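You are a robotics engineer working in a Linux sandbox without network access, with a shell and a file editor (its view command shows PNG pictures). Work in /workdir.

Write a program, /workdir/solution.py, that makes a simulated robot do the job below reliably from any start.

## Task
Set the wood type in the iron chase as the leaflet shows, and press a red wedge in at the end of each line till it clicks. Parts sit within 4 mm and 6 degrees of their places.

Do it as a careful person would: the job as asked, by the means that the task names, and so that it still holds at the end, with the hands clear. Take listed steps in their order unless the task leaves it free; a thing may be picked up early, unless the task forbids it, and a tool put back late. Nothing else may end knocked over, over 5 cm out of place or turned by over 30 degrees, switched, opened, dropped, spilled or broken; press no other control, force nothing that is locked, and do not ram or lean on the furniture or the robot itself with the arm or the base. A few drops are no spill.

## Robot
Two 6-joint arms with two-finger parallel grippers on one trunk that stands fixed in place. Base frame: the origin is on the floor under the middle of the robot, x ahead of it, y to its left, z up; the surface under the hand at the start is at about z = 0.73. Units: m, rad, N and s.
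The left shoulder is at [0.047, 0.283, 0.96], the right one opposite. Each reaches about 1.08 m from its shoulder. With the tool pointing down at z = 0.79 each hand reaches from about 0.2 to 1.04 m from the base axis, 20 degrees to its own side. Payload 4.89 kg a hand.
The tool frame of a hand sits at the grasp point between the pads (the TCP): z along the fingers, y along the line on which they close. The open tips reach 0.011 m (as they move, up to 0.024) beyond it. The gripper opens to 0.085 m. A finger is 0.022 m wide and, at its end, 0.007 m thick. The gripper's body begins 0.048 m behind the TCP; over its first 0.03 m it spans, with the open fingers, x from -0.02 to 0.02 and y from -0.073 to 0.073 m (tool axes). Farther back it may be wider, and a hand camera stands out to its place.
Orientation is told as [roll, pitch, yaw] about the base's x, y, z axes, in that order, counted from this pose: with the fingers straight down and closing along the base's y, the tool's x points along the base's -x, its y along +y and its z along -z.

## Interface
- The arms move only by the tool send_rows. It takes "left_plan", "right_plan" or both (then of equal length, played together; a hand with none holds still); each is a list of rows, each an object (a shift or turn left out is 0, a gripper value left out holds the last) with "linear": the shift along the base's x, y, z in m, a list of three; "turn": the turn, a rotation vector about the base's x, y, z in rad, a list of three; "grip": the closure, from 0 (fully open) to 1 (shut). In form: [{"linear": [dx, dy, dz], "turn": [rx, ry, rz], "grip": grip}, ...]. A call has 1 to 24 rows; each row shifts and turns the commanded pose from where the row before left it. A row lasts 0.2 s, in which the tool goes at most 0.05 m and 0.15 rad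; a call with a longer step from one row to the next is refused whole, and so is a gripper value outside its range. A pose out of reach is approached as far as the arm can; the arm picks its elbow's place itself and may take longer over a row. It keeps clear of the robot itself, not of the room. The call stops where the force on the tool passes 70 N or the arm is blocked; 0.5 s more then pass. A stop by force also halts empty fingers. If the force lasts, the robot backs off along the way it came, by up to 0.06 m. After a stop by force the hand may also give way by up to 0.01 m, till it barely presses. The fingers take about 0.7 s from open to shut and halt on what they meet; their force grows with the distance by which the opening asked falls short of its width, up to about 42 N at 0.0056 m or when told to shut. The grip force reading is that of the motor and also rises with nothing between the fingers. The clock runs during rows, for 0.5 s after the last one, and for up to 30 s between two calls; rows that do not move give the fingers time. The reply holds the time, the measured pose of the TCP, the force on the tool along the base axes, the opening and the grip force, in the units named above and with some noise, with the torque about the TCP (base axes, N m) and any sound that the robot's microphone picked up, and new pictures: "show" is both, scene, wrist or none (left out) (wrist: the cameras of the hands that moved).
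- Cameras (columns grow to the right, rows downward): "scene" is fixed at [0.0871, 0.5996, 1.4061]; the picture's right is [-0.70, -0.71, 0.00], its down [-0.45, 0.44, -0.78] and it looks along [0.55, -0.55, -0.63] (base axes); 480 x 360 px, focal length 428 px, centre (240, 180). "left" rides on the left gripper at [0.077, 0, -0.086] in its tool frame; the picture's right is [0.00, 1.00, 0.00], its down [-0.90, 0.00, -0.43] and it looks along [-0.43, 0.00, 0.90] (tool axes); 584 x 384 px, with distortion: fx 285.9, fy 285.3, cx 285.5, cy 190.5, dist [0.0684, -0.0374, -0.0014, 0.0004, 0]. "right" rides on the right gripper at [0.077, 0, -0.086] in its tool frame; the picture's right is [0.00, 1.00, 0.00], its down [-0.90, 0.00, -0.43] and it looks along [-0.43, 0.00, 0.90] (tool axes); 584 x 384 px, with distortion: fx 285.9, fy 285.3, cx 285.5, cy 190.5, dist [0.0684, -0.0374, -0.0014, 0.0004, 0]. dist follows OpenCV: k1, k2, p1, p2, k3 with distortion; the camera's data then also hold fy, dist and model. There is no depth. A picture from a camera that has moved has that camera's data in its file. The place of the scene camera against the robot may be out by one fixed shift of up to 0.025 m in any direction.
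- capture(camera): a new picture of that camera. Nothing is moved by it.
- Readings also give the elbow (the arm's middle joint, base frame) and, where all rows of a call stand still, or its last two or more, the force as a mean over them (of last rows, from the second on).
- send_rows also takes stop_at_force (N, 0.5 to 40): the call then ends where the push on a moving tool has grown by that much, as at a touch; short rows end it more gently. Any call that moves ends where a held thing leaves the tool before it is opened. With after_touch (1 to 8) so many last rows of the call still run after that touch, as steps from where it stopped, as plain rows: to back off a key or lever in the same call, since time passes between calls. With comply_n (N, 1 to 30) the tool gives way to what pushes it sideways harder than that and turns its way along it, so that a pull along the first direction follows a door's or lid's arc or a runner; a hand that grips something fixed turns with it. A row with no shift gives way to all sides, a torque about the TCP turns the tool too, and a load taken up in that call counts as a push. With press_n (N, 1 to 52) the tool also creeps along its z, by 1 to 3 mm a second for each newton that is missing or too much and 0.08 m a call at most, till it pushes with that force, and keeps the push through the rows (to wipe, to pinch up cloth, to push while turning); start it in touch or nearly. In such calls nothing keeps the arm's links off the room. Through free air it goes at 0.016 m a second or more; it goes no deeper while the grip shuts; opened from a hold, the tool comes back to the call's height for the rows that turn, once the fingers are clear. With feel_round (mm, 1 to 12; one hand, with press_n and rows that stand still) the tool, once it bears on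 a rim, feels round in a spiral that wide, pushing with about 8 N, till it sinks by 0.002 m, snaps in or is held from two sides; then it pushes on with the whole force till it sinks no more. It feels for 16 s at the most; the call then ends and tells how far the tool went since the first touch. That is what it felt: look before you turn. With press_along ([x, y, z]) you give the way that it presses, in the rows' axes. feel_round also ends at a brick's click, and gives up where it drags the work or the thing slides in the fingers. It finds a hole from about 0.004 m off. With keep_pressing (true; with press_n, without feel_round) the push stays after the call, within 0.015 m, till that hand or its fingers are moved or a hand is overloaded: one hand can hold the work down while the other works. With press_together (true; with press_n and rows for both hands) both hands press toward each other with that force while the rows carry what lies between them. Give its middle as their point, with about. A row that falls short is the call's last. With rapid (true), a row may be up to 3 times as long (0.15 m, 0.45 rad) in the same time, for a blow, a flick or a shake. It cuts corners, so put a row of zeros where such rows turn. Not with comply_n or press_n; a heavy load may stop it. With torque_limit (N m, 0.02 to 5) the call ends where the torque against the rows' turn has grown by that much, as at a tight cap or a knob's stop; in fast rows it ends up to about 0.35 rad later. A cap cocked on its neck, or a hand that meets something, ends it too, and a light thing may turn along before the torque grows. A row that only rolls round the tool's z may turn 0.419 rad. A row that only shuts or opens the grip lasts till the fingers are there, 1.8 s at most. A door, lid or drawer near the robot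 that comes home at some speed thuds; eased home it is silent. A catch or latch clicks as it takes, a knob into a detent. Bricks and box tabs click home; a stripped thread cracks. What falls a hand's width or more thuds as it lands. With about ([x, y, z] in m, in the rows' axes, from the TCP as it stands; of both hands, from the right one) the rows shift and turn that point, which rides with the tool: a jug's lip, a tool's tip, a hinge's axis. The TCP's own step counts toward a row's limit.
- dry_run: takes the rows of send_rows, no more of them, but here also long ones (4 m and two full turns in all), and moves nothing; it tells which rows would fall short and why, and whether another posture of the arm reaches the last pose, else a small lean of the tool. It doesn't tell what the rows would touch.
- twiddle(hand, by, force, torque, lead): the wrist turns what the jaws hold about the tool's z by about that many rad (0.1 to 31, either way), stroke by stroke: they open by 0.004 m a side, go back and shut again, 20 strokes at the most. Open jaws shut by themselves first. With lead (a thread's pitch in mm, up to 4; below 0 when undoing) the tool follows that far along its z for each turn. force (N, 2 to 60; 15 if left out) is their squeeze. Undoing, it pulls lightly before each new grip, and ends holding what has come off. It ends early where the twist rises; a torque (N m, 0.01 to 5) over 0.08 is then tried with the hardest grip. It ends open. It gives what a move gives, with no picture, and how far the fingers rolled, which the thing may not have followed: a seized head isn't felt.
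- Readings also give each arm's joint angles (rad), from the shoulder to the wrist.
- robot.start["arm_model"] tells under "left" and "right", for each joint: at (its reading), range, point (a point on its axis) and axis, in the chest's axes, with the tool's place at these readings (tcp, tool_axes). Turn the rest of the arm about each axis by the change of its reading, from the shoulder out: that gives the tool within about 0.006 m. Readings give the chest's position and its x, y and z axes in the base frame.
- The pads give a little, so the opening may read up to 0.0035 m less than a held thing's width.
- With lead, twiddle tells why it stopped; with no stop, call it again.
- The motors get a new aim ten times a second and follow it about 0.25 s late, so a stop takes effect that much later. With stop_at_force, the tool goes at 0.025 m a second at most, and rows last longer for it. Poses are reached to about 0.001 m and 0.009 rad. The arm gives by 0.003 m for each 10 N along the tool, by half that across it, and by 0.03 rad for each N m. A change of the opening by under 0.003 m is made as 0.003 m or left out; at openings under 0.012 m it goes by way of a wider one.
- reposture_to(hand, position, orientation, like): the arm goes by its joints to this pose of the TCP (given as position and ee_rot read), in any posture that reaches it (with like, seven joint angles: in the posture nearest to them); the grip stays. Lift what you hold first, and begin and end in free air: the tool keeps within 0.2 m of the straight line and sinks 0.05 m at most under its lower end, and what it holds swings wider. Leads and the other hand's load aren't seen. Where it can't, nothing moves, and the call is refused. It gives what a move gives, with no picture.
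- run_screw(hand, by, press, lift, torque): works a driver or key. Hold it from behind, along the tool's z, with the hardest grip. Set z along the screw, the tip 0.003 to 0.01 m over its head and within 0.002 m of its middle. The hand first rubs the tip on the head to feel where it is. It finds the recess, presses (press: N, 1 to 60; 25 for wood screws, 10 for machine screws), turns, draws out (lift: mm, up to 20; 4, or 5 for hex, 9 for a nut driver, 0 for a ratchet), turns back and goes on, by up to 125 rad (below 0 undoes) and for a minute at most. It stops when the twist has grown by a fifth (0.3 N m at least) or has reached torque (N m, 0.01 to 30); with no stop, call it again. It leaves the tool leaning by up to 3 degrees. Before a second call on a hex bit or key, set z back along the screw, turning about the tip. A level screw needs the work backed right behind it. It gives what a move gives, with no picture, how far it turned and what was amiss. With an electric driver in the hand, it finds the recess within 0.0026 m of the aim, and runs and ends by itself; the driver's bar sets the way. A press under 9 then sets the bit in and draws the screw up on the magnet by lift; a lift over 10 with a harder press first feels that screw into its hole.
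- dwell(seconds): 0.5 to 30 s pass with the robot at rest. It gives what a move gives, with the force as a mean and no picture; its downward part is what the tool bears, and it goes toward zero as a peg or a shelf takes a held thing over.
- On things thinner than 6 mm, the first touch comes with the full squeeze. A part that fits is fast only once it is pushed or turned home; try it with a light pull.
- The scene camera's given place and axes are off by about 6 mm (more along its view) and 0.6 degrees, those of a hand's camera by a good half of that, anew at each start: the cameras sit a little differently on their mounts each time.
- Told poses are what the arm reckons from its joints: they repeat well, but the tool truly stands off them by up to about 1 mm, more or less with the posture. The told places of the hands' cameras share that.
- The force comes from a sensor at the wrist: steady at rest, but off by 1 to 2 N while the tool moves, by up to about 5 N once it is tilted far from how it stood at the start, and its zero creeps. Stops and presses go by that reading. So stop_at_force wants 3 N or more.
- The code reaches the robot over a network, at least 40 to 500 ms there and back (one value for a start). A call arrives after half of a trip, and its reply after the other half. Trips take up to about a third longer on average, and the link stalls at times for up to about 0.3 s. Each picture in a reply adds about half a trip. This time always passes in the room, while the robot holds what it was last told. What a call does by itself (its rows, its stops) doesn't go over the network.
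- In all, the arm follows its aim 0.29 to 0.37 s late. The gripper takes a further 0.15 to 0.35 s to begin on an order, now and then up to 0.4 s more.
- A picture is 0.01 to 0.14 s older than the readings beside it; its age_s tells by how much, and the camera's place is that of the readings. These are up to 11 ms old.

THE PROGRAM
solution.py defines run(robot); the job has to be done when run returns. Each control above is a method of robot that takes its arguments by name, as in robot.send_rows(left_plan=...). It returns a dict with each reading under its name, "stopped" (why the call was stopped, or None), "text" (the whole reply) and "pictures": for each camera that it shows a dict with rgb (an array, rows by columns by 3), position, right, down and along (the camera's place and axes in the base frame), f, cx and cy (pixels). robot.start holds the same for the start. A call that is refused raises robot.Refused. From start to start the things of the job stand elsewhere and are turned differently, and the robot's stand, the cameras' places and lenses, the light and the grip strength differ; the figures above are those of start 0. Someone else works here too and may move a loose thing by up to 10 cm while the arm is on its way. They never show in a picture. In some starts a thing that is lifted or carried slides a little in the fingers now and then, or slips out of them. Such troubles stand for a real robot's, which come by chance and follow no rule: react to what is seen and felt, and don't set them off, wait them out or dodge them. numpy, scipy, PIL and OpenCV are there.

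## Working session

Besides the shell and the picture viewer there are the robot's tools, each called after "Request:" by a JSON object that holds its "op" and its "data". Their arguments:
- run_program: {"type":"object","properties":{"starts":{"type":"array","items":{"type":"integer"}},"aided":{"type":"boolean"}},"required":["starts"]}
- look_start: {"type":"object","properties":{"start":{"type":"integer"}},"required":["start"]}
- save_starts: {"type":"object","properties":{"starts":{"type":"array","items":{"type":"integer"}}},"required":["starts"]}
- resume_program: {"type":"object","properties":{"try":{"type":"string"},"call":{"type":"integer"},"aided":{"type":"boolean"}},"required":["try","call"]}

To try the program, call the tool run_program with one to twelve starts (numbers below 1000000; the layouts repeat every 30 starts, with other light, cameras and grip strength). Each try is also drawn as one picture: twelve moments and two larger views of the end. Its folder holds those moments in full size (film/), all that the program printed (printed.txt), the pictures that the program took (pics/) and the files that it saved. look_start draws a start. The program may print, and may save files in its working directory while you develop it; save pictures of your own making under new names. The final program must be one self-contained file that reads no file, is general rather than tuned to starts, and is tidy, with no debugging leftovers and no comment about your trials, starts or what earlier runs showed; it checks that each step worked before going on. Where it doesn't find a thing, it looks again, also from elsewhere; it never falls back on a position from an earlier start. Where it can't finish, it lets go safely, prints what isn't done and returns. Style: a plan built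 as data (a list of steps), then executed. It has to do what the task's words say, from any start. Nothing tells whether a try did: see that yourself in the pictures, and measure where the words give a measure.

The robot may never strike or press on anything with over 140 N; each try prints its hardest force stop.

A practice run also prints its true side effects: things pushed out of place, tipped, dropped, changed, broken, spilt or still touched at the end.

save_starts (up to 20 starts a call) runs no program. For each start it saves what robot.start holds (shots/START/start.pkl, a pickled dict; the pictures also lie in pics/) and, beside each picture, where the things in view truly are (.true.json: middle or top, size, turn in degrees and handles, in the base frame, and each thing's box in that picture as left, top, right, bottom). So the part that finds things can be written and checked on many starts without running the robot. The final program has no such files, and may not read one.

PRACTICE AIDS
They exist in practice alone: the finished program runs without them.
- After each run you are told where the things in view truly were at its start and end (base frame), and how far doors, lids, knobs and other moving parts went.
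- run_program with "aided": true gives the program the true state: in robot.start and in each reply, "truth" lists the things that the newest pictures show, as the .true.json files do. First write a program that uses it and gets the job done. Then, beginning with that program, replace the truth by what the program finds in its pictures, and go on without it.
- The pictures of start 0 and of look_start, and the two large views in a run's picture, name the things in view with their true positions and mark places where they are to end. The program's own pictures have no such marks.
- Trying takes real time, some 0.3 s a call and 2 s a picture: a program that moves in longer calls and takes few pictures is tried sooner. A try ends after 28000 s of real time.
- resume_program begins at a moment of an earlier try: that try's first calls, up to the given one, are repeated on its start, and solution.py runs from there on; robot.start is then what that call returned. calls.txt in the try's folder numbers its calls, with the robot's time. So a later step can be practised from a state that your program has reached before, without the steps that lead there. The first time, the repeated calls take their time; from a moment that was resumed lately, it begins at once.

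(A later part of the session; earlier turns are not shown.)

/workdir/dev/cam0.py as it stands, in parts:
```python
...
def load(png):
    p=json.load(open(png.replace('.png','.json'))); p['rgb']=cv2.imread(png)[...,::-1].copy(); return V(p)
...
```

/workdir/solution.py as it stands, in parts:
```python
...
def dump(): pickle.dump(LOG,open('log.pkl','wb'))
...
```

View /workdir/tmp/a.png

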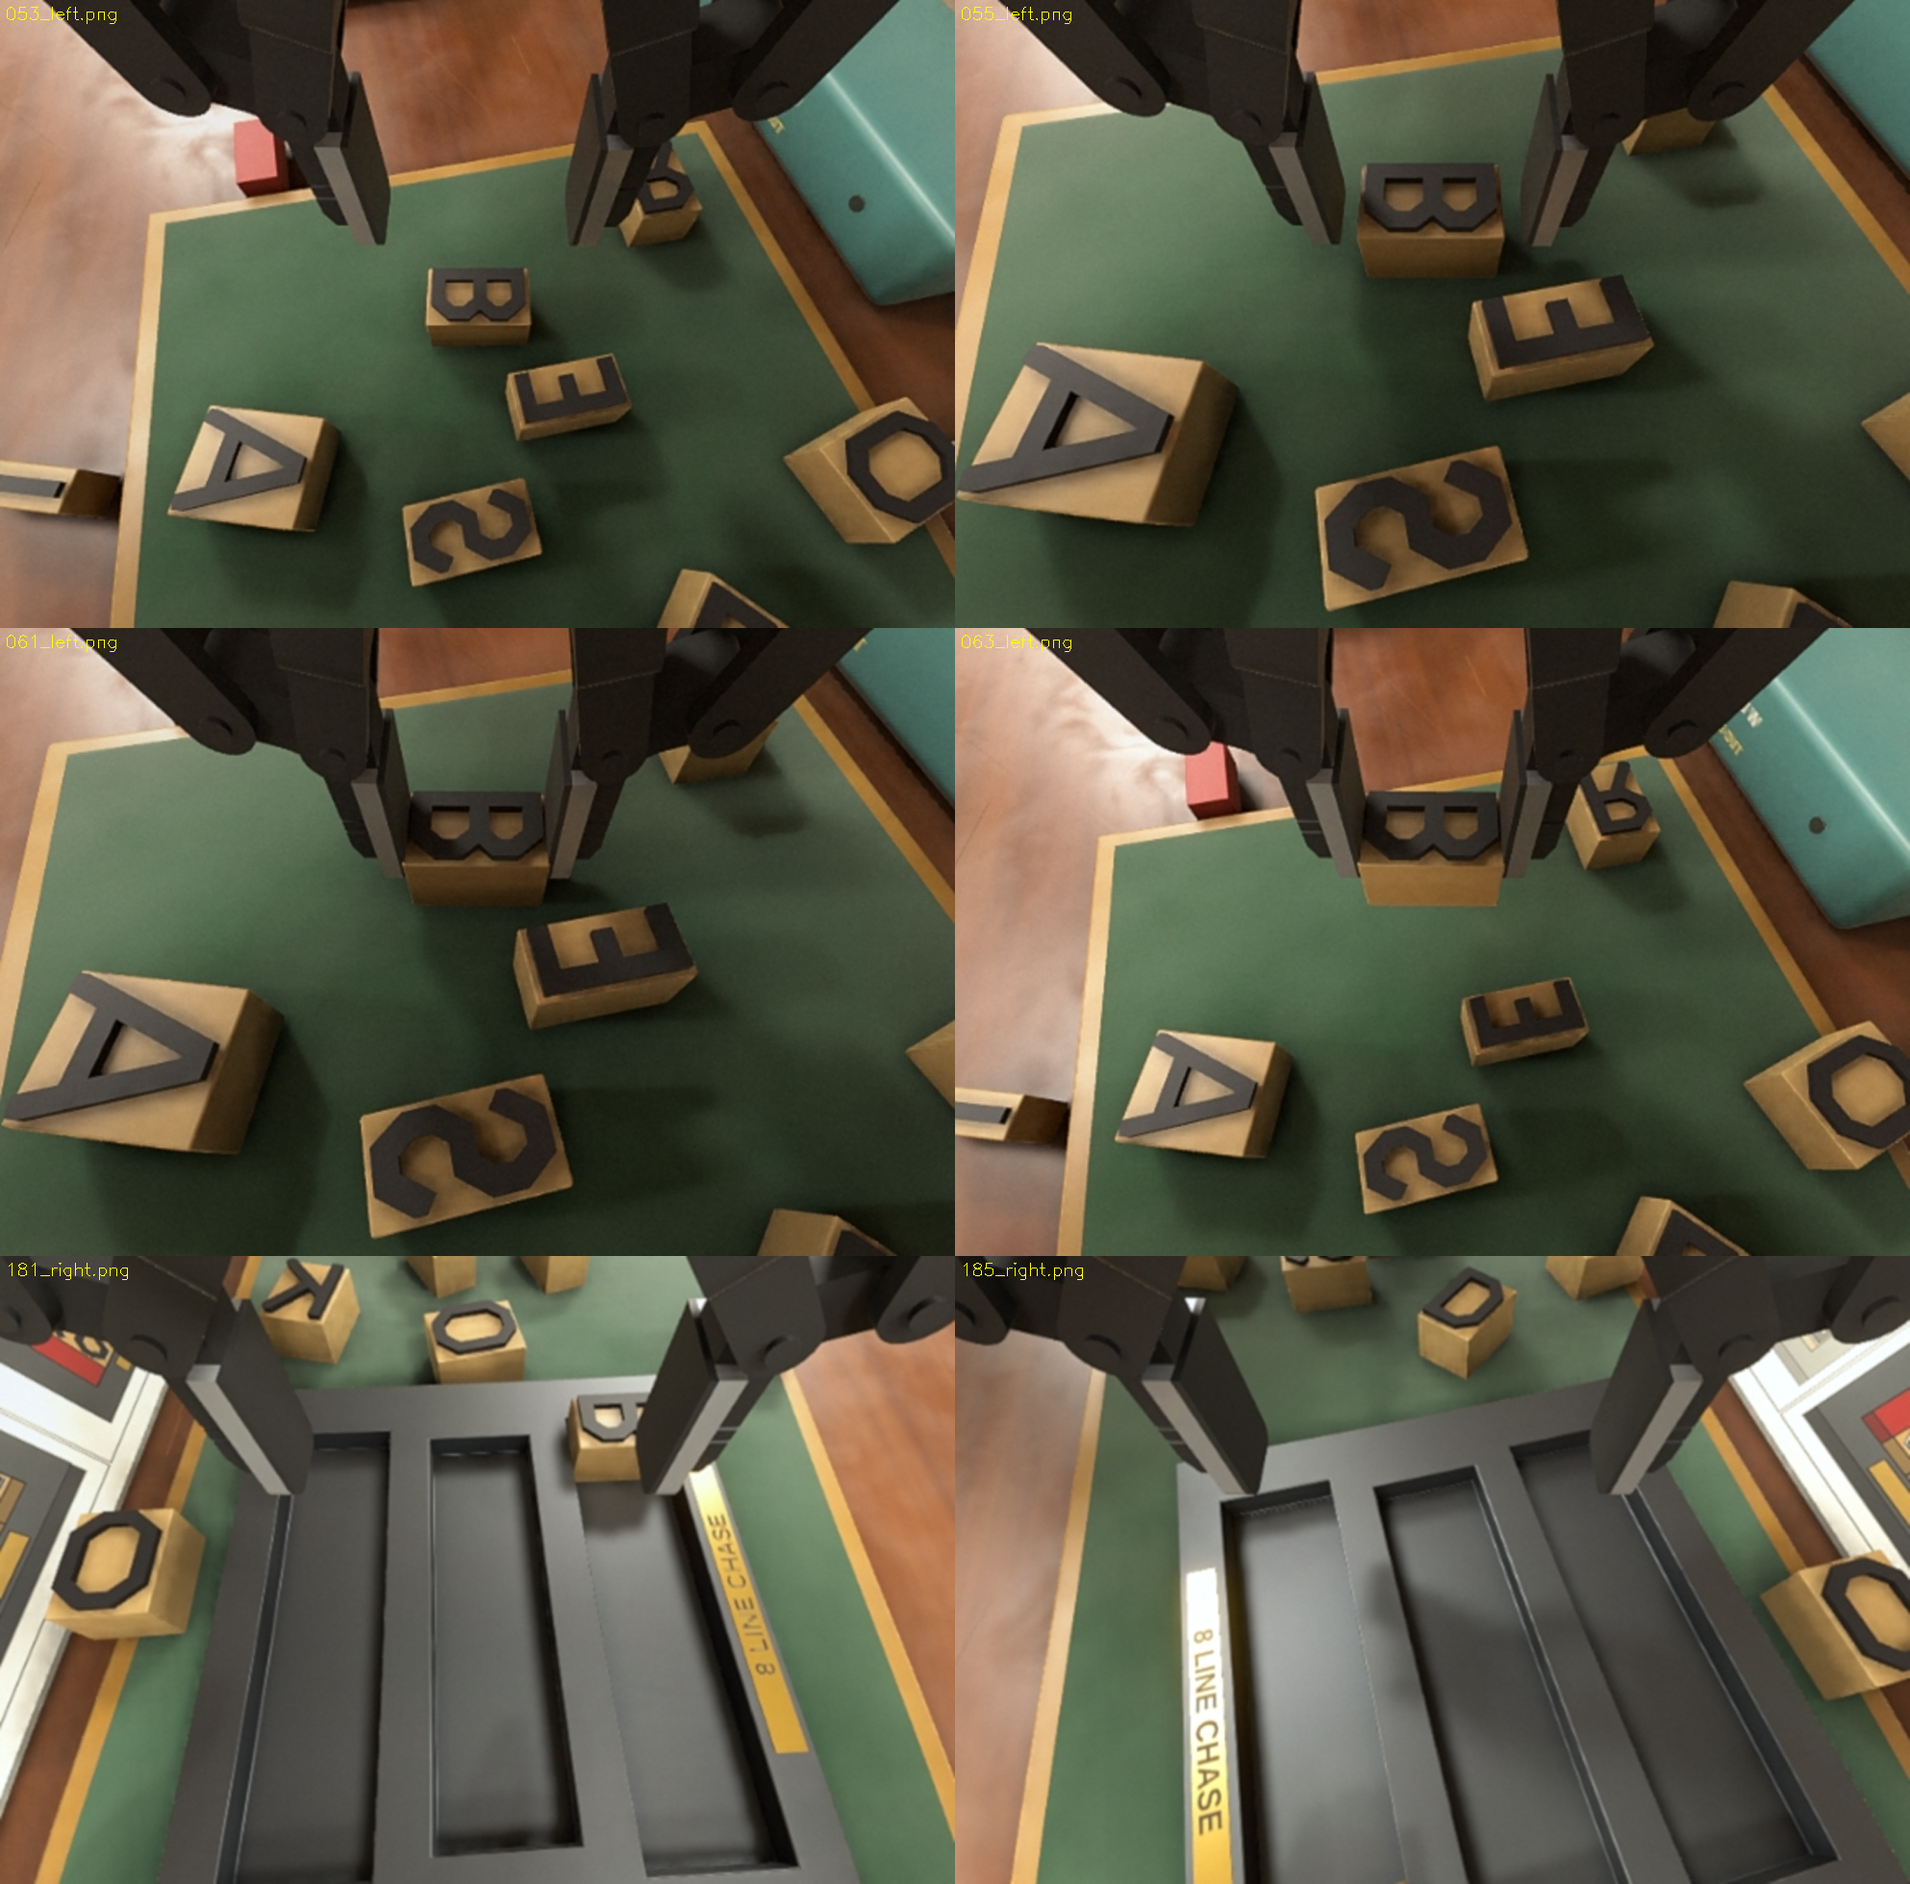

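```bash
mkdir -p /workdir/dev/p && cd /workdir/dev/p && cat > a_head.py <<'E'
import itertools
from dataclasses import dataclass, field

import cv2
import numpy as np
from scipy.spatial.transform import Rotation

MM = 0.001
X, Y, Z = np.eye(3)

MAT = np.array([250.7, 681.5]) * MM
FRAME = 7 * MM
BOARD_HEIGHT = 12 * MM
BOARD_TOP = 0.742
CHASE = np.array([173.5, 193.8, 14.5]) * MM
FULL_GAP = 0.0852
DOWN = np.diag([-1.0, 1.0, -1.0])


def turn(vector):
    return Rotation.from_rotvec(vector).as_matrix()


def turn_of(matrix):
    return Rotation.from_matrix(matrix).as_rotvec()


def unit(v):
    return v / np.maximum(np.linalg.norm(v, axis=-1, keepdims=True), 1e-12)


def wrap(angle):
    return (angle + np.pi) % (2 * np.pi) - np.pi


@dataclass(frozen=True, eq=False)
class Pose:
    p: np.ndarray
    R: np.ndarray = field(default_factory=lambda: np.eye(3))

    def __call__(self, points):
        return np.asarray(points) @ self.R.T + self.p

    def __matmul__(self, other):
        return Pose(self(other.p), self.R @ other.R)

    def local(self, points):
        return (np.asarray(points) - self.p) @ self.R

    def inverse(self):
        return Pose(-self.p @ self.R, self.R.T)

    def moved(self, shift, spin=(0, 0, 0)):
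        return Pose(self.p + shift, turn(spin) @ self.R)

    @property
    def yaw(self):
        return np.arctan2(self.R[1, 0], self.R[0, 0])


def level_pose(x, y, z, yaw):
    return Pose(np.array([x, y, z], float), turn(yaw * Z))


def corners(low, high):
    return np.array(list(itertools.product(*zip(low, high))))


def sample(image, uv):
    flat = uv.reshape(-1, uv.shape[-2], 2).astype(np.float32)
    values = cv2.remap(image, flat, None, cv2.INTER_LINEAR, borderMode=cv2.BORDER_CONSTANT)
    return values.reshape(uv.shape[:-1] + image.shape[2:])


def tip_length(gap):
    return np.interp(gap, np.array([0, 20.4, 38.4, 44.4, 50.4, 65.2, 75, 85.2]) * MM,
                     np.array([23.9, 23.9, 22.8, 21.7, 20.7, 17.4, 14.5, 10.8]) * MM)


def finger_boxes(gap):
    tip, side = tip_length(gap), gap / 2
    boxes = [((-11 * MM, side, tip - 6 * MM), (11 * MM, side + 7.5 * MM, tip)),
             ((-11 * MM, side, tip - 36 * MM), (11 * MM, side + 13 * MM, tip - 6 * MM)),
             ((-14 * MM, side, tip - 56 * MM), (14 * MM, side + 44 * MM, tip - 32 * MM)),
             ((-20 * MM, side * 0.8, -78 * MM), (20 * MM, side * 0.4 + 58 * MM, tip - 48 * MM))]
    return [corners(*box) * (1, sign, 1) for box in boxes for sign in (1, -1)]


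class View:
    def __init__(self, picture, mount=None, tool=None, gap=None):
        self.rgb = picture["rgb"].astype(np.float32)
        u, _, vt = np.linalg.svd(np.array([picture[k] for k in ("right", "down", "along")], float).T)
        self.told = Pose(np.array(picture["position"], float), u @ vt)
        self.focal = np.array([picture["f"], picture.get("fy", picture["f"])])
        self.centre = np.array([picture["cx"], picture["cy"]])
        self.dist = picture.get("dist", [0] * 5)
        self.tool, self.gap = tool, gap
        self.remount(np.zeros(6) if mount is None else mount)
        self.free = np.zeros(self.rgb.shape[:2], np.float32)
        self.free[2:-2, 2:-2] = 1
        if tool is not None:
            for box in finger_boxes(gap):
                cv2.fillConvexPoly(self.free, self.outline(tool(box)), 0)

    def remount(self, mount):
        self.camera = self.told @ Pose(mount[:3], turn(mount[3:]))

    def project(self, points):
        q = self.camera.local(points)
        depth = np.maximum(q[..., 2], 0.01)
        x, y = q[..., 0] / depth, q[..., 1] / depth
        r = np.minimum(x * x + y * y, 1.8)
        k1, k2, p1, p2, k3 = self.dist
        gain = 1 + r * (k1 + r * (k2 + r * k3))
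        bent = [x * gain + 2 * p1 * x * y + p2 * (r + 2 * x * x), y * gain + p1 * (r + 2 * y * y) + 2 * p2 * x * y]
        return np.stack(bent, -1) * self.focal + self.centre

    def outline(self, points):
        return cv2.convexHull(np.round(self.project(points)).astype(np.int32))


def greenness(rgb):
    r, g, b = np.moveaxis(rgb, -1, 0)
    return np.minimum(g - r, 2 * (g - b) - 0.1 * g) / (g + 12)


def find_rectangle(views, evidence, size, z, yaws, centre=(0.75, 0.0), span=0.85, pitch=4 * MM):
    steps = np.arange(-span, span, pitch)
    grid = np.stack(np.broadcast_arrays(steps[:, None] + centre[0], steps + centre[1], z), -1)
    total, seen = 0, 0
    for view in views:
        uv = view.project(grid)
        free = sample(view.free, uv)
        total, seen = total + free * sample(evidence(cv2.GaussianBlur(view.rgb, (0, 0), 1)), uv), seen + free
    plan = (total / np.maximum(seen, 1)).astype(np.float32)
    middle = span / pitch
    inner = tuple(int(n) | 1 for n in np.asarray(size)[1::-1] / pitch)
    outer = tuple(n + 2 * int(0.012 / pitch) for n in inner)
    best = (-np.inf, None)
    for yaw in yaws:
        warp = cv2.getRotationMatrix2D((middle, middle), -np.degrees(yaw), 1)
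        turned = cv2.warpAffine(plan, warp, plan.shape[::-1])
        score = 2 * cv2.boxFilter(turned, -1, inner, normalize=False) - cv2.boxFilter(turned, -1, outer, normalize=False)
        i, j = np.unravel_index(score.argmax(), score.shape)
        if score[i, j] > best[0]:
            x, y, _ = turn(yaw * Z) @ (steps[i], steps[j], 0)
            best = (score[i, j], level_pose(x + centre[0], y + centre[1], z, yaw))
    return best[1], best[0] / np.prod(inner)


def mat_evidence(rgb):
    return np.clip((greenness(rgb) - 0.03) * 20, -0.6, 1)


def hand_turn(yaw, lean=(0, 0, 0)):
    return turn(lean) @ turn(yaw * Z) @ DOWN


def yaw_and_lean(R):
    axis = np.cross(-Z, R[:, 2])
    lean = unit(axis) * np.arctan2(np.linalg.norm(axis), -R[2, 2])
    return turn_of(turn(-lean) @ R @ DOWN)[2], lean


class Arm:
    def __init__(self, robot, side):
        self.robot, self.side = robot, side
        self.mount = np.zeros(6)
        self.read(robot.start)
        self.aim = self.tool
        self.lens = self.tool.inverse() @ View(robot.start["pictures"][side]).camera
        model = robot.start["arm_model"][side]
        joints = np.array(model["point"]) + robot.start["chest position"]
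        links = np.linalg.norm(np.diff(joints, axis=0), axis=1)
        self.base = joints[0]
        self.offset = np.cross(joints[6] - joints[0], np.cross(model["axis"][1], Z))[2]
        self.length, self.wrist = links[2:4], links[5]
        self.hand = np.linalg.norm(self.tool.p - joints[6]) + links[5]

    def read(self, reply):
        self.reply = reply
        get = lambda key: np.array(reply[f"{self.side}_{key}"], float)
        self.tool = Pose(get("position"), Rotation.from_euler("xyz", get("ee_rot")).as_matrix() @ DOWN)
        self.gap, self.force, self.torque = float(get("finger_gap")), get("wrist_force"), get("wrist_torque")

    def joints(self, pose):
        hand = pose.p - 0.242 * pose.R[:, 2]
        out = (hand - self.base)[:2]
        pan = np.arctan2(out[1], out[0]) + np.arcsin(np.clip(self.offset / np.linalg.norm(out), -1, 1))
        across = np.array([-np.sin(pan), np.cos(pan), 0])
        ahead = unit(np.cross(pose.R[:, 2], across))
        wrist = hand - self.wrist * ahead
        stretch = np.linalg.norm(wrist - self.base + self.offset * across)
        roll = np.arctan2(pose.R[:, 1] @ ahead, -pose.R[:, 0] @ ahead)
        return stretch, roll, hand, wrist

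    def reaches(self, pose):
        stretch, roll, _, _ = self.joints(pose)
        return 0.25 < stretch < self.length.sum() - 0.015 and abs(roll) < 2.8 and abs(yaw_and_lean(pose.R)[0]) < 2.6

    def rows(self, start, goal, step):
        (yaw0, lean0), (yaw1, lean1) = yaw_and_lean(start.R), yaw_and_lean(goal.R)
        swing = abs(yaw1 - yaw0) + np.linalg.norm(lean1 - lean0)
        n = int(max(np.linalg.norm(goal.p - start.p) / step, swing / 0.14)) + 1
        way = [hand_turn(yaw0 + t * (yaw1 - yaw0), lean0 + t * (lean1 - lean0)) for t in np.linspace(0, 1, n + 1)]
        return [{"linear": ((goal.p - start.p) / n).tolist(), "turn": turn_of(b @ a.T).tolist()}
                for a, b in zip(way, way[1:])]

    def send(self, rows, show=False, **options):
        for i in range(0, len(rows), 24):
            if show and i + 24 >= len(rows):
                options["show"] = "wrist"
            self.read(self.robot.send_rows(**{f"{self.side}_plan": rows[i:i + 24]}, **options))
            if self.reply["stopped"]:
                return False
        return True

    def move(self, *goals, gap=None, step=0.045, rest=0, **options):
        rows = [row for a, b in zip((self.aim,) + goals, goals) for row in self.rows(a, b, step)]
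        rows += [{"linear": [0, 0, 0]} for _ in range(rest)]
        if gap is not None:
            rows[0]["grip"] = float(np.clip(1 - gap / FULL_GAP, 0, 1))
        done = self.send(rows, **options)
        self.aim = goals[-1] if done and np.linalg.norm(goals[-1].p - self.tool.p) < 0.004 else self.tool
        return done

    def view(self):
        picture = self.reply["pictures"][self.side]
        return View(picture, self.mount, self.tool, self.gap)

    def viewpoint(self, point, distance, yaw, lean):
        R = hand_turn(yaw, lean)
        return Pose(point - R @ (self.lens.p + distance * self.lens.R[:, 2]), R)
E
cat > ../t_board.py <<'E'
import sys,pickle,time
exec(open('/workdir/dev/p/a_head.py').read())
np.set_printoptions(precision=4,suppress=True,linewidth=200)
class Rb: pass
for i in range(30):
    rb=Rb(); rb.start=pickle.load(open(f'/workdir/shots/{i}/start.pkl','rb'))
    arms=[Arm(rb,s) for s in ('left','right')]
    t=time.time()
    vs=[a.view() for a in arms]+[View(rb.start['pictures']['scene'])]
    b,s=find_rectangle(vs,mat_evidence,MAT,BOARD_TOP,np.radians(np.arange(-30,31,2)))
    a=arms[i%2]
    q=rb.start[a.side+'_joint angles']
    print(i,b.p,np.degrees(b.yaw).round(1),round(s,2),round(time.time()-t,2),a.offset.round(4),a.length,a.wrist.round(4),a.hand.round(4),a.joints(a.tool)[:2],np.sqrt(.425**2+.392**2+2*.425*.392*np.cos(q[3])).round(4),q[6],a.lens.p)
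E
python3 ../t_board.py
```

```text
0 [0.736 0.13  0.742] 0.0 0.38 0.09 0.134 [0.4447 0.392 ] 0.1414 0.2832 (np.float64(0.5344828606312497), np.float64(-0.0934620100496161)) 0.5685 0.093 [ 0.0768 -0.0002 -0.0862]
1 [0.732 0.122 0.742] 0.0 0.31 0.08 -0.1339 [0.4447 0.392 ] 0.1414 0.2834 (np.float64(0.43838556036304277), np.float64(-0.029531670411174427)) 0.4707 -0.03 [ 0.0769  0.0002 -0.0863]
2 [0.772 0.07  0.742] 0.0 0.27 0.07 0.1341 [0.4447 0.392 ] 0.1415 0.2834 (np.float64(0.5150899397558408), np.float64(-0.25610371479093574)) 0.5468 0.255 [ 0.0766 -0.0005 -0.0862]
3 [0.688 0.118 0.742] 0.0 0.39 0.07 -0.134 [0.4447 0.392 ] 0.1413 0.2835 (np.float64(0.5195719092911842), np.float64(-0.07172115027090831)) 0.5504 -0.07 [ 0.0769  0.0006 -0.0861]
4 [0.684 0.234 0.742] 0.0 0.34 0.07 0.134 [0.4448 0.392 ] 0.1415 0.2833 (np.float64(0.5211011324134757), np.float64(-0.08543863237645816)) 0.5546 0.086 [ 0.0768 -0.0006 -0.0862]
5 [0.68  0.174 0.742] 0.0 0.29 0.07 -0.134 [0.4447 0.392 ] 0.1415 0.2836 (np.float64(0.4940454928085463), np.float64(-0.03640878026549066)) 0.5274 -0.037 [ 0.0766  0.0003 -0.0862]
6 [0.632 0.07  0.742] 0.0 0.33 0.06 0.1341 [0.4447 0.392 ] 0.1414 0.283 (np.float64(0.5346472744512947), np.float64(-0.34667271965567814)) 0.5685 0.347 [ 0.0766 -0.0007 -0.086 ]
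7 [0.836 0.226 0.742] 0.0 0.34 0.07 -0.134 [0.4448 0.392 ] 0.1414 0.2834 (np.float64(0.5880506432682172), np.float64(-0.005951124762273798)) 0.6239 -0.005 [ 0.0767  0.0007 -0.0865]
8 [0.836 0.138 0.742] 0.0 0.32 0.07 0.134 [0.4447 0.392 ] 0.1415 0.2838 (np.float64(0.5216020157343183), np.float64(-0.16540595385186466)) 0.5552 0.164 [ 0.0768 -0.0004 -0.0864]
9 [1.1589 0.787  0.742 ] -10.0 0.28 0.07 -0.134 [0.4447 0.392 ] 0.1414 0.2835 (np.float64(0.4706711318020633), np.float64(0.15843438818619238)) 0.5021 0.159 [ 0.0767  0.0004 -0.0864]
10 [0.732 0.122 0.742] 0.0 0.4 0.07 0.134 [0.4448 0.392 ] 0.1415 0.2833 (np.float64(0.5794321653368156), np.float64(-0.2595274958036302)) 0.6122 0.26 [ 0.0766 -0.0004 -0.0863]
11 [0.732 0.122 0.742] 0.0 0.25 0.07 -0.134 [0.4448 0.392 ] 0.1414 0.2833 (np.float64(0.4820693362519944), np.float64(0.027555353132140276)) 0.5164 0.028 [ 0.0769  0.0004 -0.0863]
12 [0.68  0.218 0.742] 0.0 0.36 0.07 0.1339 [0.4447 0.3921] 0.1414 0.2835 (np.float64(0.5355740989222502), np.float64(-0.09687132810212162)) 0.57 0.096 [ 0.0763 -0.0004 -0.0863]
13 [0.676 0.178 0.742] 0.0 0.3 0.08 -0.134 [0.4448 0.392 ] 0.1415 0.2836 (np.float64(0.5531280476990509), np.float64(-0.03545717492072111)) 0.5895 -0.037 [ 0.0765  0.0002 -0.0864]
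14 [0.684 0.214 0.742] 0.0 0.25 0.07 0.134 [0.4447 0.392 ] 0.1413 0.2836 (np.float64(0.4390023694915981), np.float64(0.10655595032568232)) 0.4693 -0.106 [ 0.0767 -0.0005 -0.0866]
15 [1.2372 0.6991 0.742 ] -28.0 0.22 0.07 -0.134 [0.4447 0.392 ] 0.1415 0.2835 (np.float64(0.5014677862707169), np.float64(-0.05481836431501158)) 0.5333 -0.054 [ 0.077   0.0003 -0.0862]
16 [0.792 0.078 0.742] 0.0 0.13 0.08 0.1341 [0.4447 0.3921] 0.1414 0.2835 (np.float64(0.5222563873127058), np.float64(-0.3746082291664881)) 0.5582 0.374 [ 0.0767 -0.0004 -0.0865]
17 [0.68  0.17  0.742] 0.0 0.31 0.08 -0.134 [0.4447 0.392 ] 0.1414 0.2835 (np.float64(0.4704836886000888), np.float64(0.048623979692601654)) 0.5053 0.049 [ 0.0767  0.0003 -0.0863]
18 [0.676 0.018 0.742] 0.0 0.33 0.06 0.1342 [0.4447 0.392 ] 0.1414 0.2833 (np.float64(0.5623520122606138), np.float64(-0.3354436313113427)) 0.594 0.337 [ 0.0769 -0.0009 -0.0863]
19 [0.676 0.122 0.742] 0.0 0.29 0.06 -0.134 [0.4447 0.392 ] 0.1414 0.2834 (np.float64(0.4679007546762636), np.float64(-0.04635847410609886)) 0.4979 -0.047 [ 0.0769  0.0005 -0.0863]
20 [1.0765 0.7955 0.742 ] -12.0 0.3 0.06 0.134 [0.4448 0.392 ] 0.1414 0.2831 (np.float64(0.48216303605327054), np.float64(-0.16972551389313761)) 0.5126 0.169 [ 0.0763 -0.0003 -0.0863]
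21 [0.7244 0.2172 0.742 ] 2.0 0.33 0.07 -0.134 [0.4448 0.3921] 0.1414 0.2831 (np.float64(0.5194575833696885), np.float64(0.1380956537849169)) 0.551 0.136 [ 0.077   0.0001 -0.0859]
22 [0.732 0.166 0.742] 0.0 0.29 0.07 0.1341 [0.4448 0.3921] 0.1414 0.2833 (np.float64(0.48806933637250927), np.float64(-0.1933283943475598)) 0.5193 0.194 [ 0.0765 -0.0005 -0.0862]
23 [0.9334 0.578  0.742 ] -6.0 0.19 0.07 -0.134 [0.4447 0.392 ] 0.1414 0.2836 (np.float64(0.5089057095497833), np.float64(-0.33889563190651006)) 0.5447 -0.339 [ 0.0765  0.0004 -0.0864]
24 [0.732 0.066 0.742] 0.0 0.33 0.07 0.1341 [0.4447 0.3921] 0.1414 0.2833 (np.float64(0.5446307291367897), np.float64(-0.2510083931698177)) 0.5796 0.251 [ 0.076  -0.0005 -0.085 ]
25 [0.784 0.074 0.742] 0.0 0.29 0.07 -0.134 [0.4447 0.392 ] 0.1415 0.2833 (np.float64(0.5919459435099304), np.float64(-0.23683327050052835)) 0.625 -0.236 [ 0.077   0.0003 -0.0859]
26 [0.732 0.122 0.742] 0.0 0.37 0.07 0.134 [0.4447 0.392 ] 0.1415 0.2837 (np.float64(0.48138147920124114), np.float64(-0.2648485756257307)) 0.5158 0.265 [ 0.0769 -0.0003 -0.0864]
27 [1.1668 0.7957 0.742 ] -8.0 0.29 0.06 -0.134 [0.4448 0.392 ] 0.1415 0.2836 (np.float64(0.48321993472817315), np.float64(0.09668366700494228)) 0.5174 0.096 [ 0.0768  0.     -0.0865]
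28 [0.636 0.03  0.742] 0.0 0.21 0.07 0.134 [0.4447 0.392 ] 0.1414 0.2837 (np.float64(0.5526342113161087), np.float64(-0.37177408949769025)) 0.5867 0.372 [ 0.0765 -0.0007 -0.0864]
29 [0.724 0.134 0.742] 0.0 0.33 0.07 -0.134 [0.4447 0.392 ] 0.1414 0.2832 (np.float64(0.4489952051932823), np.float64(-0.15440487935423086)) 0.4793 -0.155 [ 0.0768  0.0001 -0.086 ]
```

```bash
cd /workdir/dev/p && python3 - <<'E'
s=open('a_head.py').read()
a=s.index('        model = robot.start["arm_model"][side]'); b=s.index('    def read(self, reply)')
s=s[:a]+'''        self.base = np.add(robot.start["arm_model"][side]["point"][0], robot.start["chest position"])
        self.offset = ARM_OFFSET * np.sign(self.base[1])

'''+s[b:]
s=s.replace("0.242 * pose","HAND_LENGTH * pose").replace("self.wrist * ahead","WRIST_LENGTH * ahead").replace("self.length.sum() - 0.015","ARM_LENGTH - 0.015")
s=s.replace("FULL_GAP = 0.0852\n","FULL_GAP = 0.0852\nARM_LENGTH, ARM_OFFSET, WRIST_LENGTH, HAND_LENGTH = 0.817, 0.134, 0.0997, 0.242\n")
s=s.replace("centre=(0.75, 0.0), span=0.85, pitch=4 * MM):\n","centre, leeway, pitch):\n    span = leeway + np.linalg.norm(size[:2]) / 2\n")
s=s.replace("""        i, j = np.unravel""","""        score[np.hypot(steps[:, None], steps) > leeway] = -np.inf
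        i, j = np.unravel""")
open('a_head.py','w').write(s)
s=open('../t_board.py').read()
s=s.replace("np.radians(np.arange(-30,31,2)))","np.radians(np.arange(-30,31,2)),(0.7,0),0.42,0.004)").replace("a.offset.round(4),a.length,a.wrist.round(4),a.hand.round(4),","").replace("a.joints(a.tool)[:2]","np.array(a.joints(a.tool)[:2])")
open('../t_board.py','w').write(s)
E
python3 ../t_board.py
```

```text
0 [0.7329 0.1289 0.742 ] 0.0 0.38 0.1 [ 0.5691 -0.0934] 0.5685 0.093 [ 0.0768 -0.0002 -0.0862]
1 [0.7329 0.1249 0.742 ] 0.0 0.31 0.09 [ 0.4704 -0.0297] 0.4707 -0.03 [ 0.0769  0.0002 -0.0863]
2 [0.7729 0.0689 0.742 ] 0.0 0.27 0.09 [ 0.5472 -0.2562] 0.5468 0.255 [ 0.0766 -0.0005 -0.0862]
3 [0.6849 0.1169 0.742 ] 0.0 0.39 0.09 [ 0.5504 -0.0718] 0.5504 -0.07 [ 0.0769  0.0006 -0.0861]
4 [0.6849 0.2329 0.742 ] 0.0 0.34 0.09 [ 0.5554 -0.0854] 0.5546 0.086 [ 0.0768 -0.0006 -0.0862]
5 [0.6769 0.1769 0.742 ] 0.0 0.3 0.09 [ 0.5272 -0.0363] 0.5274 -0.037 [ 0.0766  0.0003 -0.0862]
6 [0.6289 0.0689 0.742 ] 0.0 0.33 0.1 [ 0.5687 -0.3468] 0.5685 0.347 [ 0.0766 -0.0007 -0.086 ]
7 [0.8329 0.2249 0.742 ] 0.0 0.34 0.11 [ 0.6235 -0.006 ] 0.6239 -0.005 [ 0.0767  0.0007 -0.0865]
8 [0.8369 0.1369 0.742 ] 0.0 0.32 0.1 [ 0.5555 -0.1654] 0.5552 0.164 [ 0.0768 -0.0004 -0.0864]
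9 [0.8369 0.2249 0.742 ] 0.0 0.24 0.09 [0.5021 0.1585] 0.5021 0.159 [ 0.0767  0.0004 -0.0864]
10 [0.7329 0.1209 0.742 ] 0.0 0.4 0.09 [ 0.6126 -0.2595] 0.6122 0.26 [ 0.0766 -0.0004 -0.0863]
11 [0.7329 0.1209 0.742 ] 0.0 0.25 0.09 [0.5166 0.0276] 0.5164 0.028 [ 0.0769  0.0004 -0.0863]
12 [0.6809 0.2169 0.742 ] 0.0 0.36 0.09 [ 0.5705 -0.0967] 0.57 0.096 [ 0.0763 -0.0004 -0.0863]
13 [0.6769 0.1769 0.742 ] 0.0 0.3 0.09 [ 0.5896 -0.0354] 0.5895 -0.037 [ 0.0765  0.0002 -0.0864]
14 [0.6849 0.2169 0.742 ] 0.0 0.25 0.09 [0.4696 0.1065] 0.4693 -0.106 [ 0.0767 -0.0005 -0.0866]
15 [0.8369 0.1689 0.742 ] 0.0 0.21 0.09 [ 0.5335 -0.0549] 0.5333 -0.054 [ 0.077   0.0003 -0.0862]
16 [0.7889 0.0809 0.742 ] 0.0 0.13 0.09 [ 0.558  -0.3747] 0.5582 0.374 [ 0.0767 -0.0004 -0.0865]
17 [0.6809 0.1689 0.742 ] 0.0 0.31 0.09 [0.5056 0.0487] 0.5053 0.049 [ 0.0767  0.0003 -0.0863]
18 [0.6769 0.0209 0.742 ] 0.0 0.33 0.1 [ 0.5946 -0.3357] 0.594 0.337 [ 0.0769 -0.0009 -0.0863]
19 [0.6769 0.1209 0.742 ] 0.0 0.29 0.11 [ 0.4977 -0.0464] 0.4979 -0.047 [ 0.0769  0.0005 -0.0863]
20 [0.7612 0.2232 0.742 ] 2.0 0.18 0.1 [ 0.5132 -0.1698] 0.5126 0.169 [ 0.0763 -0.0003 -0.0863]
21 [0.7253 0.2179 0.742 ] 2.0 0.33 0.09 [0.5515 0.138 ] 0.551 0.136 [ 0.077   0.0001 -0.0859]
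22 [0.7289 0.1689 0.742 ] 0.0 0.29 0.09 [ 0.5196 -0.1935] 0.5193 0.194 [ 0.0765 -0.0005 -0.0862]
23 [0.6289 0.0249 0.742 ] 0.0 0.19 0.09 [ 0.5446 -0.3389] 0.5447 -0.339 [ 0.0765  0.0004 -0.0864]
24 [0.7329 0.0649 0.742 ] 0.0 0.33 0.1 [ 0.5802 -0.2511] 0.5796 0.251 [ 0.076  -0.0005 -0.085 ]
25 [0.7849 0.0769 0.742 ] 0.0 0.29 0.09 [ 0.6252 -0.2368] 0.625 -0.236 [ 0.077   0.0003 -0.0859]
26 [0.7329 0.1209 0.742 ] 0.0 0.36 0.09 [ 0.516  -0.2649] 0.5158 0.265 [ 0.0769 -0.0003 -0.0864]
27 [0.8289 0.2369 0.742 ] 0.0 0.25 0.09 [0.5177 0.0966] 0.5174 0.096 [ 0.0768  0.     -0.0865]
28 [0.6329 0.0289 0.742 ] 0.0 0.21 0.1 [ 0.5865 -0.3718] 0.5867 0.372 [ 0.0765 -0.0007 -0.0864]
29 [0.7249 0.1329 0.742 ] 0.0 0.33 0.1 [ 0.4796 -0.1544] 0.4793 -0.155 [ 0.0768  0.0001 -0.086 ]
```

```bash
cd /workdir/dev && cat > x_collect.py <<'E'

import pickle
LOG=[]
def record(arm,tag):
    r=arm.reply
    LOG.append(dict(tag=tag,side=arm.side,pic=r['pictures'][arm.side],p=arm.tool.p,R=arm.tool.R,gap=arm.gap,truth=r.get('truth'),aim=arm.aim.p,t=r['time_s']))
def look(arm,point,distance,yaw,tag,gap=None,lean0=np.zeros(3),via=False):
    out=unit((point-arm.base)*(1,1,0))
    for extra in np.radians(np.arange(0,50,5)):
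        pose=arm.viewpoint(point,distance,yaw,lean0+extra*np.cross(out,Z))
        if arm.reaches(pose): break
    else:
        print('unreachable',tag); return
    if pose.p[2]<0.80: pose=pose.moved((0,0,0.80-pose.p[2]))
    goals=[pose]
    if via:
        h=max(0.86,pose.p[2],arm.aim.p[2])
        goals=[Pose(arm.aim.p*(1,1,0)+h*Z,arm.aim.R),Pose(pose.p*(1,1,0)+h*Z,pose.R),pose]
    ok=arm.move(*goals,gap=gap,rest=3,show=True)
    print(tag,arm.side,ok,np.round(np.degrees(extra)),np.round((arm.tool.p-pose.p)*1000,1),arm.gap,[l[:100] for l in arm.reply['text'].split('\n') if 'reach' in l or 'stop' in l])
    record(arm,tag)
def run(robot):
    arms=[Arm(robot,s) for s in ('left','right')]
    for a in arms: record(a,'start')
    vs=[a.view() for a in arms]+[View(robot.start['pictures']['scene'])]
    board,s=find_rectangle(vs,mat_evidence,MAT,BOARD_TOP,np.radians(np.arange(-30,31,2)),(0.7,0),0.42,0.004)
    park=[Pose(np.array([0.45,y,1.02]),DOWN) for y in (0.45,-0.45)]
    arms[1].move(park[1])
    for a,sign,pk in zip(arms,(1,-1),park):
        look(a,board((0,0.1*sign,0)),0.42,0,'overview',gap=FULL_GAP)
        n0=len(LOG)
        for (x,y),gap in zip([(-0.09,0.35),(0.09,0.35),(0.09,0.17),(-0.09,0.17),(0,0.02)],[0.0852,0.06,0.0852,0.04,0.0852]):
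            look(a,board((x,y*sign,0)),0.245,0,'survey',gap=gap)
        things={}
        for e in LOG[n0:]:
            for t in e['truth'] or []: things[tuple(np.round(t['centre'],2))]=t
        things=[t for t in things.values() if (t['centre'][1]-board.p[1])*sign>0]
        for yaw,x in ((np.pi/2,0.0535),(-np.pi/2,-0.0535)):
            pose=Pose(board((0.011+x,0.0,0.055)),hand_turn(yaw))
            if a.reaches(pose):
                a.move(pose.moved((0,0,0.05)),pose,gap=0.038,rest=3,show=True); record(a,'hover')
                a.move(pose.moved((0,0,0.05)))
        odd=[t for t in things if t['tilt']>3]
        rest=[t for t in things if t['tilt']<=3]
        wedges=[t for t in rest if 'wedge' in t['name']]
        for t in odd[:3]+wedges[:1]:
            c=np.array(t['centre'])
            for yaw in (0,1.3,-1.3):
                look(a,c,0.17,yaw,'close',gap=0.07,via=True)
        rest=[t for t in rest if 'wedge' not in t['name']]
        rng=np.random.default_rng(int(board.p[0]*1e4))
        for k in rng.permutation(len(rest))[:2]:
            t=rest[k]; yaw=(np.radians(t['yaw'])+np.pi/2)%np.pi-np.pi/2
            pose=Pose(np.array(t['centre'])+(0,0,0.06),hand_turn(yaw))
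            if a.reaches(pose):
                a.move(Pose(a.aim.p*(1,1,0)+0.86*Z,a.aim.R),Pose(pose.p*(1,1,0)+0.86*Z,pose.R),pose,gap=0.05,rest=3,show=True); record(a,'pre')
        a.move(Pose(a.aim.p*(1,1,0)+0.9*Z,a.aim.R),pk,gap=FULL_GAP)
    pickle.dump(dict(log=LOG,board=(board.p,board.yaw)),open('log.pkl','wb'))
E
cat p/a_head.py x_collect.py > ../solution.py
```

```text
(no output)
```

Request:
{"op": "run_program", "data": {"starts": [0,7], "aided": true}}

```text
start 0: the program ran to its end; ended at 126 s after 38 calls; force stops 0; side effects: none; picture: runs/008_start0/film.png
truly, at the start (base frame, m): letter c block middle [0.708, -0.084, 0.754], turned 21.0 degrees; letter a block middle [0.65, 0.348, 0.754], turned -110.0 degrees; letter r block middle [0.817, 0.428, 0.754], turned 178.0 degrees; letter d block middle [0.772, 0.266, 0.754], turned 132.0 degrees; letter s block middle [0.59, -0.213, 0.75], turned -112.0 degrees; letter c block middle [0.766, -0.081, 0.754], turned -151.0 degrees; letter o block middle [0.862, 0.1, 0.754], turned -176.0 degrees; letter i block middle [0.571, 0.362, 0.742], turned 71.0 degrees; letter n block middle [0.777, -0.237, 0.75], turned -140.0 degrees; letter s block middle [0.713, 0.314, 0.754], turned -90.0 degrees; letter b block middle [0.732, 0.39, 0.754], turned 77.0 degrees; letter o block middle [0.847, 0.303, 0.754], turned 104.0 degrees; letter o block middle [0.747, -0.01, 0.754], turned -76.0 degrees; letter k block middle [0.822, -0.034, 0.754], turned 169.0 degrees; letter s block middle [0.822, -0.173, 0.754], turned 100.0 degrees; red wedge middle [0.649, 0.495, 0.74], turned -179.0 degrees
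truly, at the end (base frame, m): letter c block middle [0.708, -0.084, 0.754], turned 21.0 degrees; letter a block middle [0.65, 0.348, 0.754], turned -110.0 degrees; letter r block middle [0.817, 0.428, 0.754], turned 178.0 degrees; letter d block middle [0.772, 0.266, 0.754], turned 132.0 degrees; letter s block middle [0.59, -0.213, 0.75], turned -112.0 degrees; letter c block middle [0.766, -0.081, 0.754], turned -151.0 degrees; letter i block middle [0.571, 0.362, 0.742], turned 71.0 degrees; letter n block middle [0.777, -0.237, 0.75], turned -140.0 degrees; letter s block middle [0.713, 0.314, 0.754], turned -90.0 degrees; letter b block middle [0.732, 0.39, 0.754], turned 77.0 degrees; letter o block middle [0.847, 0.303, 0.754], turned 104.0 degrees; letter o block middle [0.747, -0.01, 0.754], turned -76.0 degrees; letter k block middle [0.822, -0.034, 0.754], turned 169.0 degrees; red wedge middle [0.649, 0.495, 0.74], turned -179.0 degrees; red wedge middle [0.651, -0.164, 0.752], turned 22.0 degrees; red wedge middle [0.623, -0.013, 0.752], turned -83.0 degrees
overview left True 0.0 [-0.4  0.2 -0.1] 0.0852 []
survey left True 0.0 [ 0.1  0.3 -0.2] 0.0852 []
survey left True 0.0 [-0.1  0.1 -0.4] 0.0604 []
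survey left True 0.0 [-0.   0.5  0.1] 0.0852 []
survey left True 0.0 [-0.1 -0.  -0.4] 0.0404 []
survey left True 0.0 [-0.  -0.  -0.1] 0.0852 []
close left True 0.0 [-0.4 -0.1 -0.5] 0.07 []
close left True 0.0 [ 0.  -0.2 -0.7] 0.07 []
close left True 0.0 [-0.4 -0.8 -0.7] 0.07 []
overview right True 0.0 [0.3 0.2 0. ] 0.0852 []
survey right True 0.0 [ 0.5 -0.4  0.5] 0.0852 []
survey right True 0.0 [ 0.6 -0.3  0.2] 0.0604 []
survey right True 0.0 [ 0.4  0.2 -0. ] 0.0852 []
survey right True 0.0 [ 0.4 -0.2  0.3] 0.0404 []
survey right True 0.0 [ 0.6 -0.2 -0.1] 0.0848 []
close right True 0.0 [ 0.8 -0.3  0.1] 0.0696 []
close right True 0.0 [0.7 0.2 0.2] 0.0696 []
close right True 0.0 [1.  0.4 0.3] 0.0696 []
close right True 0.0 [0.4 0.5 0.5] 0.0696 []
close right True 0.0 [0.9 0.7 0.1] 0.07 []
close right True 0.0 [1.4 0.5 0.6] 0.0696 []

start 7: the program ran to its end; ended at 114 s after 35 calls; force stops 0; side effects: none; picture: runs/008_start7/film.png
truly, at the start (base frame, m): letter c block middle [0.788, 0.041, 0.754], turned -23.0 degrees; letter a block middle [0.765, 0.402, 0.754], turned 2.0 degrees; letter r block middle [0.929, 0.516, 0.754], turned -93.0 degrees; letter d block middle [0.854, 0.38, 0.754], turned -88.0 degrees; letter s block middle [0.703, -0.091, 0.754], turned -126.0 degrees; letter c block middle [0.909, 0.002, 0.754], turned 111.0 degrees; letter o block middle [0.929, 0.07, 0.754], turned -91.0 degrees; letter i block middle [0.681, 0.433, 0.737], turned 38.0 degrees; letter n block middle [0.858, -0.138, 0.749], turned 60.0 degrees; letter s block middle [0.929, 0.448, 0.754], turned -94.0 degrees; letter b block middle [0.84, 0.522, 0.754], turned 47.0 degrees; letter o block middle [0.945, 0.4, 0.754], turned 60.0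 degrees; letter o block middle [0.862, 0.058, 0.754], turned 54.0 degrees; letter k block middle [0.854, 0.002, 0.754], turned -92.0 degrees; letter s block middle [0.722, 0.049, 0.754], turned 131.0 degrees; red wedge middle [0.786, 0.61, 0.74], turned -64.0 degrees
truly, at the end (base frame, m): letter c block middle [0.788, 0.041, 0.754], turned -23.0 degrees; letter a block middle [0.765, 0.402, 0.754], turned 2.0 degrees; letter r block middle [0.929, 0.516, 0.754], turned -93.0 degrees; letter d block middle [0.854, 0.38, 0.754], turned -88.0 degrees; letter s block middle [0.703, -0.091, 0.754], turned -126.0 degrees; letter c block middle [0.909, 0.002, 0.754], turned 111.0 degrees; letter o block middle [0.929, 0.07, 0.754], turned -91.0 degrees; letter i block middle [0.681, 0.433, 0.737], turned 38.0 degrees; letter n block middle [0.858, -0.138, 0.749], turned 60.0 degrees; letter s block middle [0.929, 0.448, 0.754], turned -94.0 degrees; letter b block middle [0.84, 0.522, 0.754], turned 47.0 degrees; letter o block middle [0.945, 0.4, 0.754], turned 60.0 degrees; letter o block middle [0.862, 0.058, 0.754], turned 54.0 degrees; letter k block middle [0.854, 0.002, 0.754], turned -92.0 degrees; letter s block middle [0.722, 0.049, 0.754], turned 131.0 degrees; red wedge middle [0.786, 0.61, 0.74], turned -64.0 degrees
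overview left True 0.0 [-0.7  0.9 -0.2] 0.0853 []
survey left True 0.0 [-0.7  0.7 -0.4] 0.0853 []
survey left True 0.0 [-1.3  0.2 -0.6] 0.0605 []
survey left True 0.0 [-0.7  0.5 -1.1] 0.0853 []
survey left True 0.0 [-1.2 -0.3 -0.5] 0.0397 []
survey left True 0.0 [-0.9  0.4 -1.1] 0.0853 []
close left True 0.0 [-1.4 -0.5 -1. ] 0.0703 []
close left True 0.0 [-1.9 -0.8 -0.5] 0.0703 []
close left True 0.0 [-2.1  0.2 -1.2] 0.0703 []
close left True 0.0 [-2.2  0.2 -0.7] 0.0703 []
close left True 0.0 [-2.7 -0.3 -0.9] 0.0703 []
close left True 0.0 [-2.8  0.2 -0.6] 0.0703 []
overview right True 5.0 [ 0.1  0.1 -0.8] 0.0853 []
survey right True 0.0 [ 0.4  1.  -0.6] 0.0853 []
survey right True 0.0 [ 0.6  1.2 -0.6] 0.0605 []
survey right True 10.0 [ 0.4  1.2 -0.6] 0.0853 []
survey right True 0.0 [ 0.6  1.1 -0.4] 0.0399 []
survey right True 15.0 [ 0.6  0.9 -0.6] 0.0853 []
close right True 0.0 [ 0.9  0.4 -0.7] 0.0703 []
close right True 0.0 [ 0.5  0.9 -0.6] 0.0703 []
close right True 0.0 [ 0.6 -0.3 -0.7] 0.0703 []
```

```bash
cd /workdir; cat > dev/ds.py <<'E'
import pickle,glob,numpy as np,cv2
def logs(pat='/workdir/runs/*/log.pkl'):
    out={}
    for f in sorted(glob.glob(pat)):
        n=int(f.split('/')[-2].split('_')[0])
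        if n>=8 and n<=12: out[int(f.split('start')[-1].split('/')[0])]=f
    return out
def sheet(ims,out,cols,sc=1,labels=None,flip=True):
    o=[]
    for k,im in enumerate(ims):
        im=np.clip(im,0,255).astype(np.uint8)
        if im.ndim==2: im=np.dstack([im]*3)
        if flip: im=im[::-1,::-1]
        im=cv2.resize(np.ascontiguousarray(im[...,::-1]),None,fx=sc,fy=sc,interpolation=cv2.INTER_CUBIC if sc>=1 else cv2.INTER_AREA)
        if labels: cv2.putText(im,str(labels[k]),(3,14),0,0.5,(0,255,255),1)
        o.append(im)
    h=max(i.shape[0] for i in o); w=max(i.shape[1] for i in o)
    o=[cv2.copyMakeBorder(i,0,h-i.shape[0],0,w-i.shape[1],0) for i in o]
    while len(o)%cols: o.append(o[0]*0)
    cv2.imwrite(out,np.vstack([np.hstack(o[i:i+cols]) for i in range(0,len(o),cols)]))
E
python3 - <<'E'
import sys; sys.path.insert(0,'/workdir/dev')
from ds import *
exec(open('/workdir/dev/p/a_head.py').read())
L=pickle.load(open(logs()[7],'rb'))['log']
ims=[];lab=[]
for e in L[2:]:
    v=View(e['pic'],None,Pose(e['p'],e['R']),e['gap'])
    im=v.rgb.copy(); edge=cv2.morphologyEx(v.free,cv2.MORPH_GRADIENT,np.ones((2,2)))>0; im[edge]=(255,255,0)
    ims.append(im); lab.append(e['tag']+' '+e['side'])
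sheet(ims,'/workdir/tmp/a.png',5,0.68,lab)
print([t['name'] for t in L[4]['truth']])
E
```

```text
['letter c block', 'letter a block', 'letter r block', 'letter d block', 'letter s block', 'letter c block', 'letter o block', 'letter i block', 'letter n block', 'letter s block', 'letter b block', 'letter o block', 'letter o block', 'letter k block', 'letter s block', 'red wedge']
```

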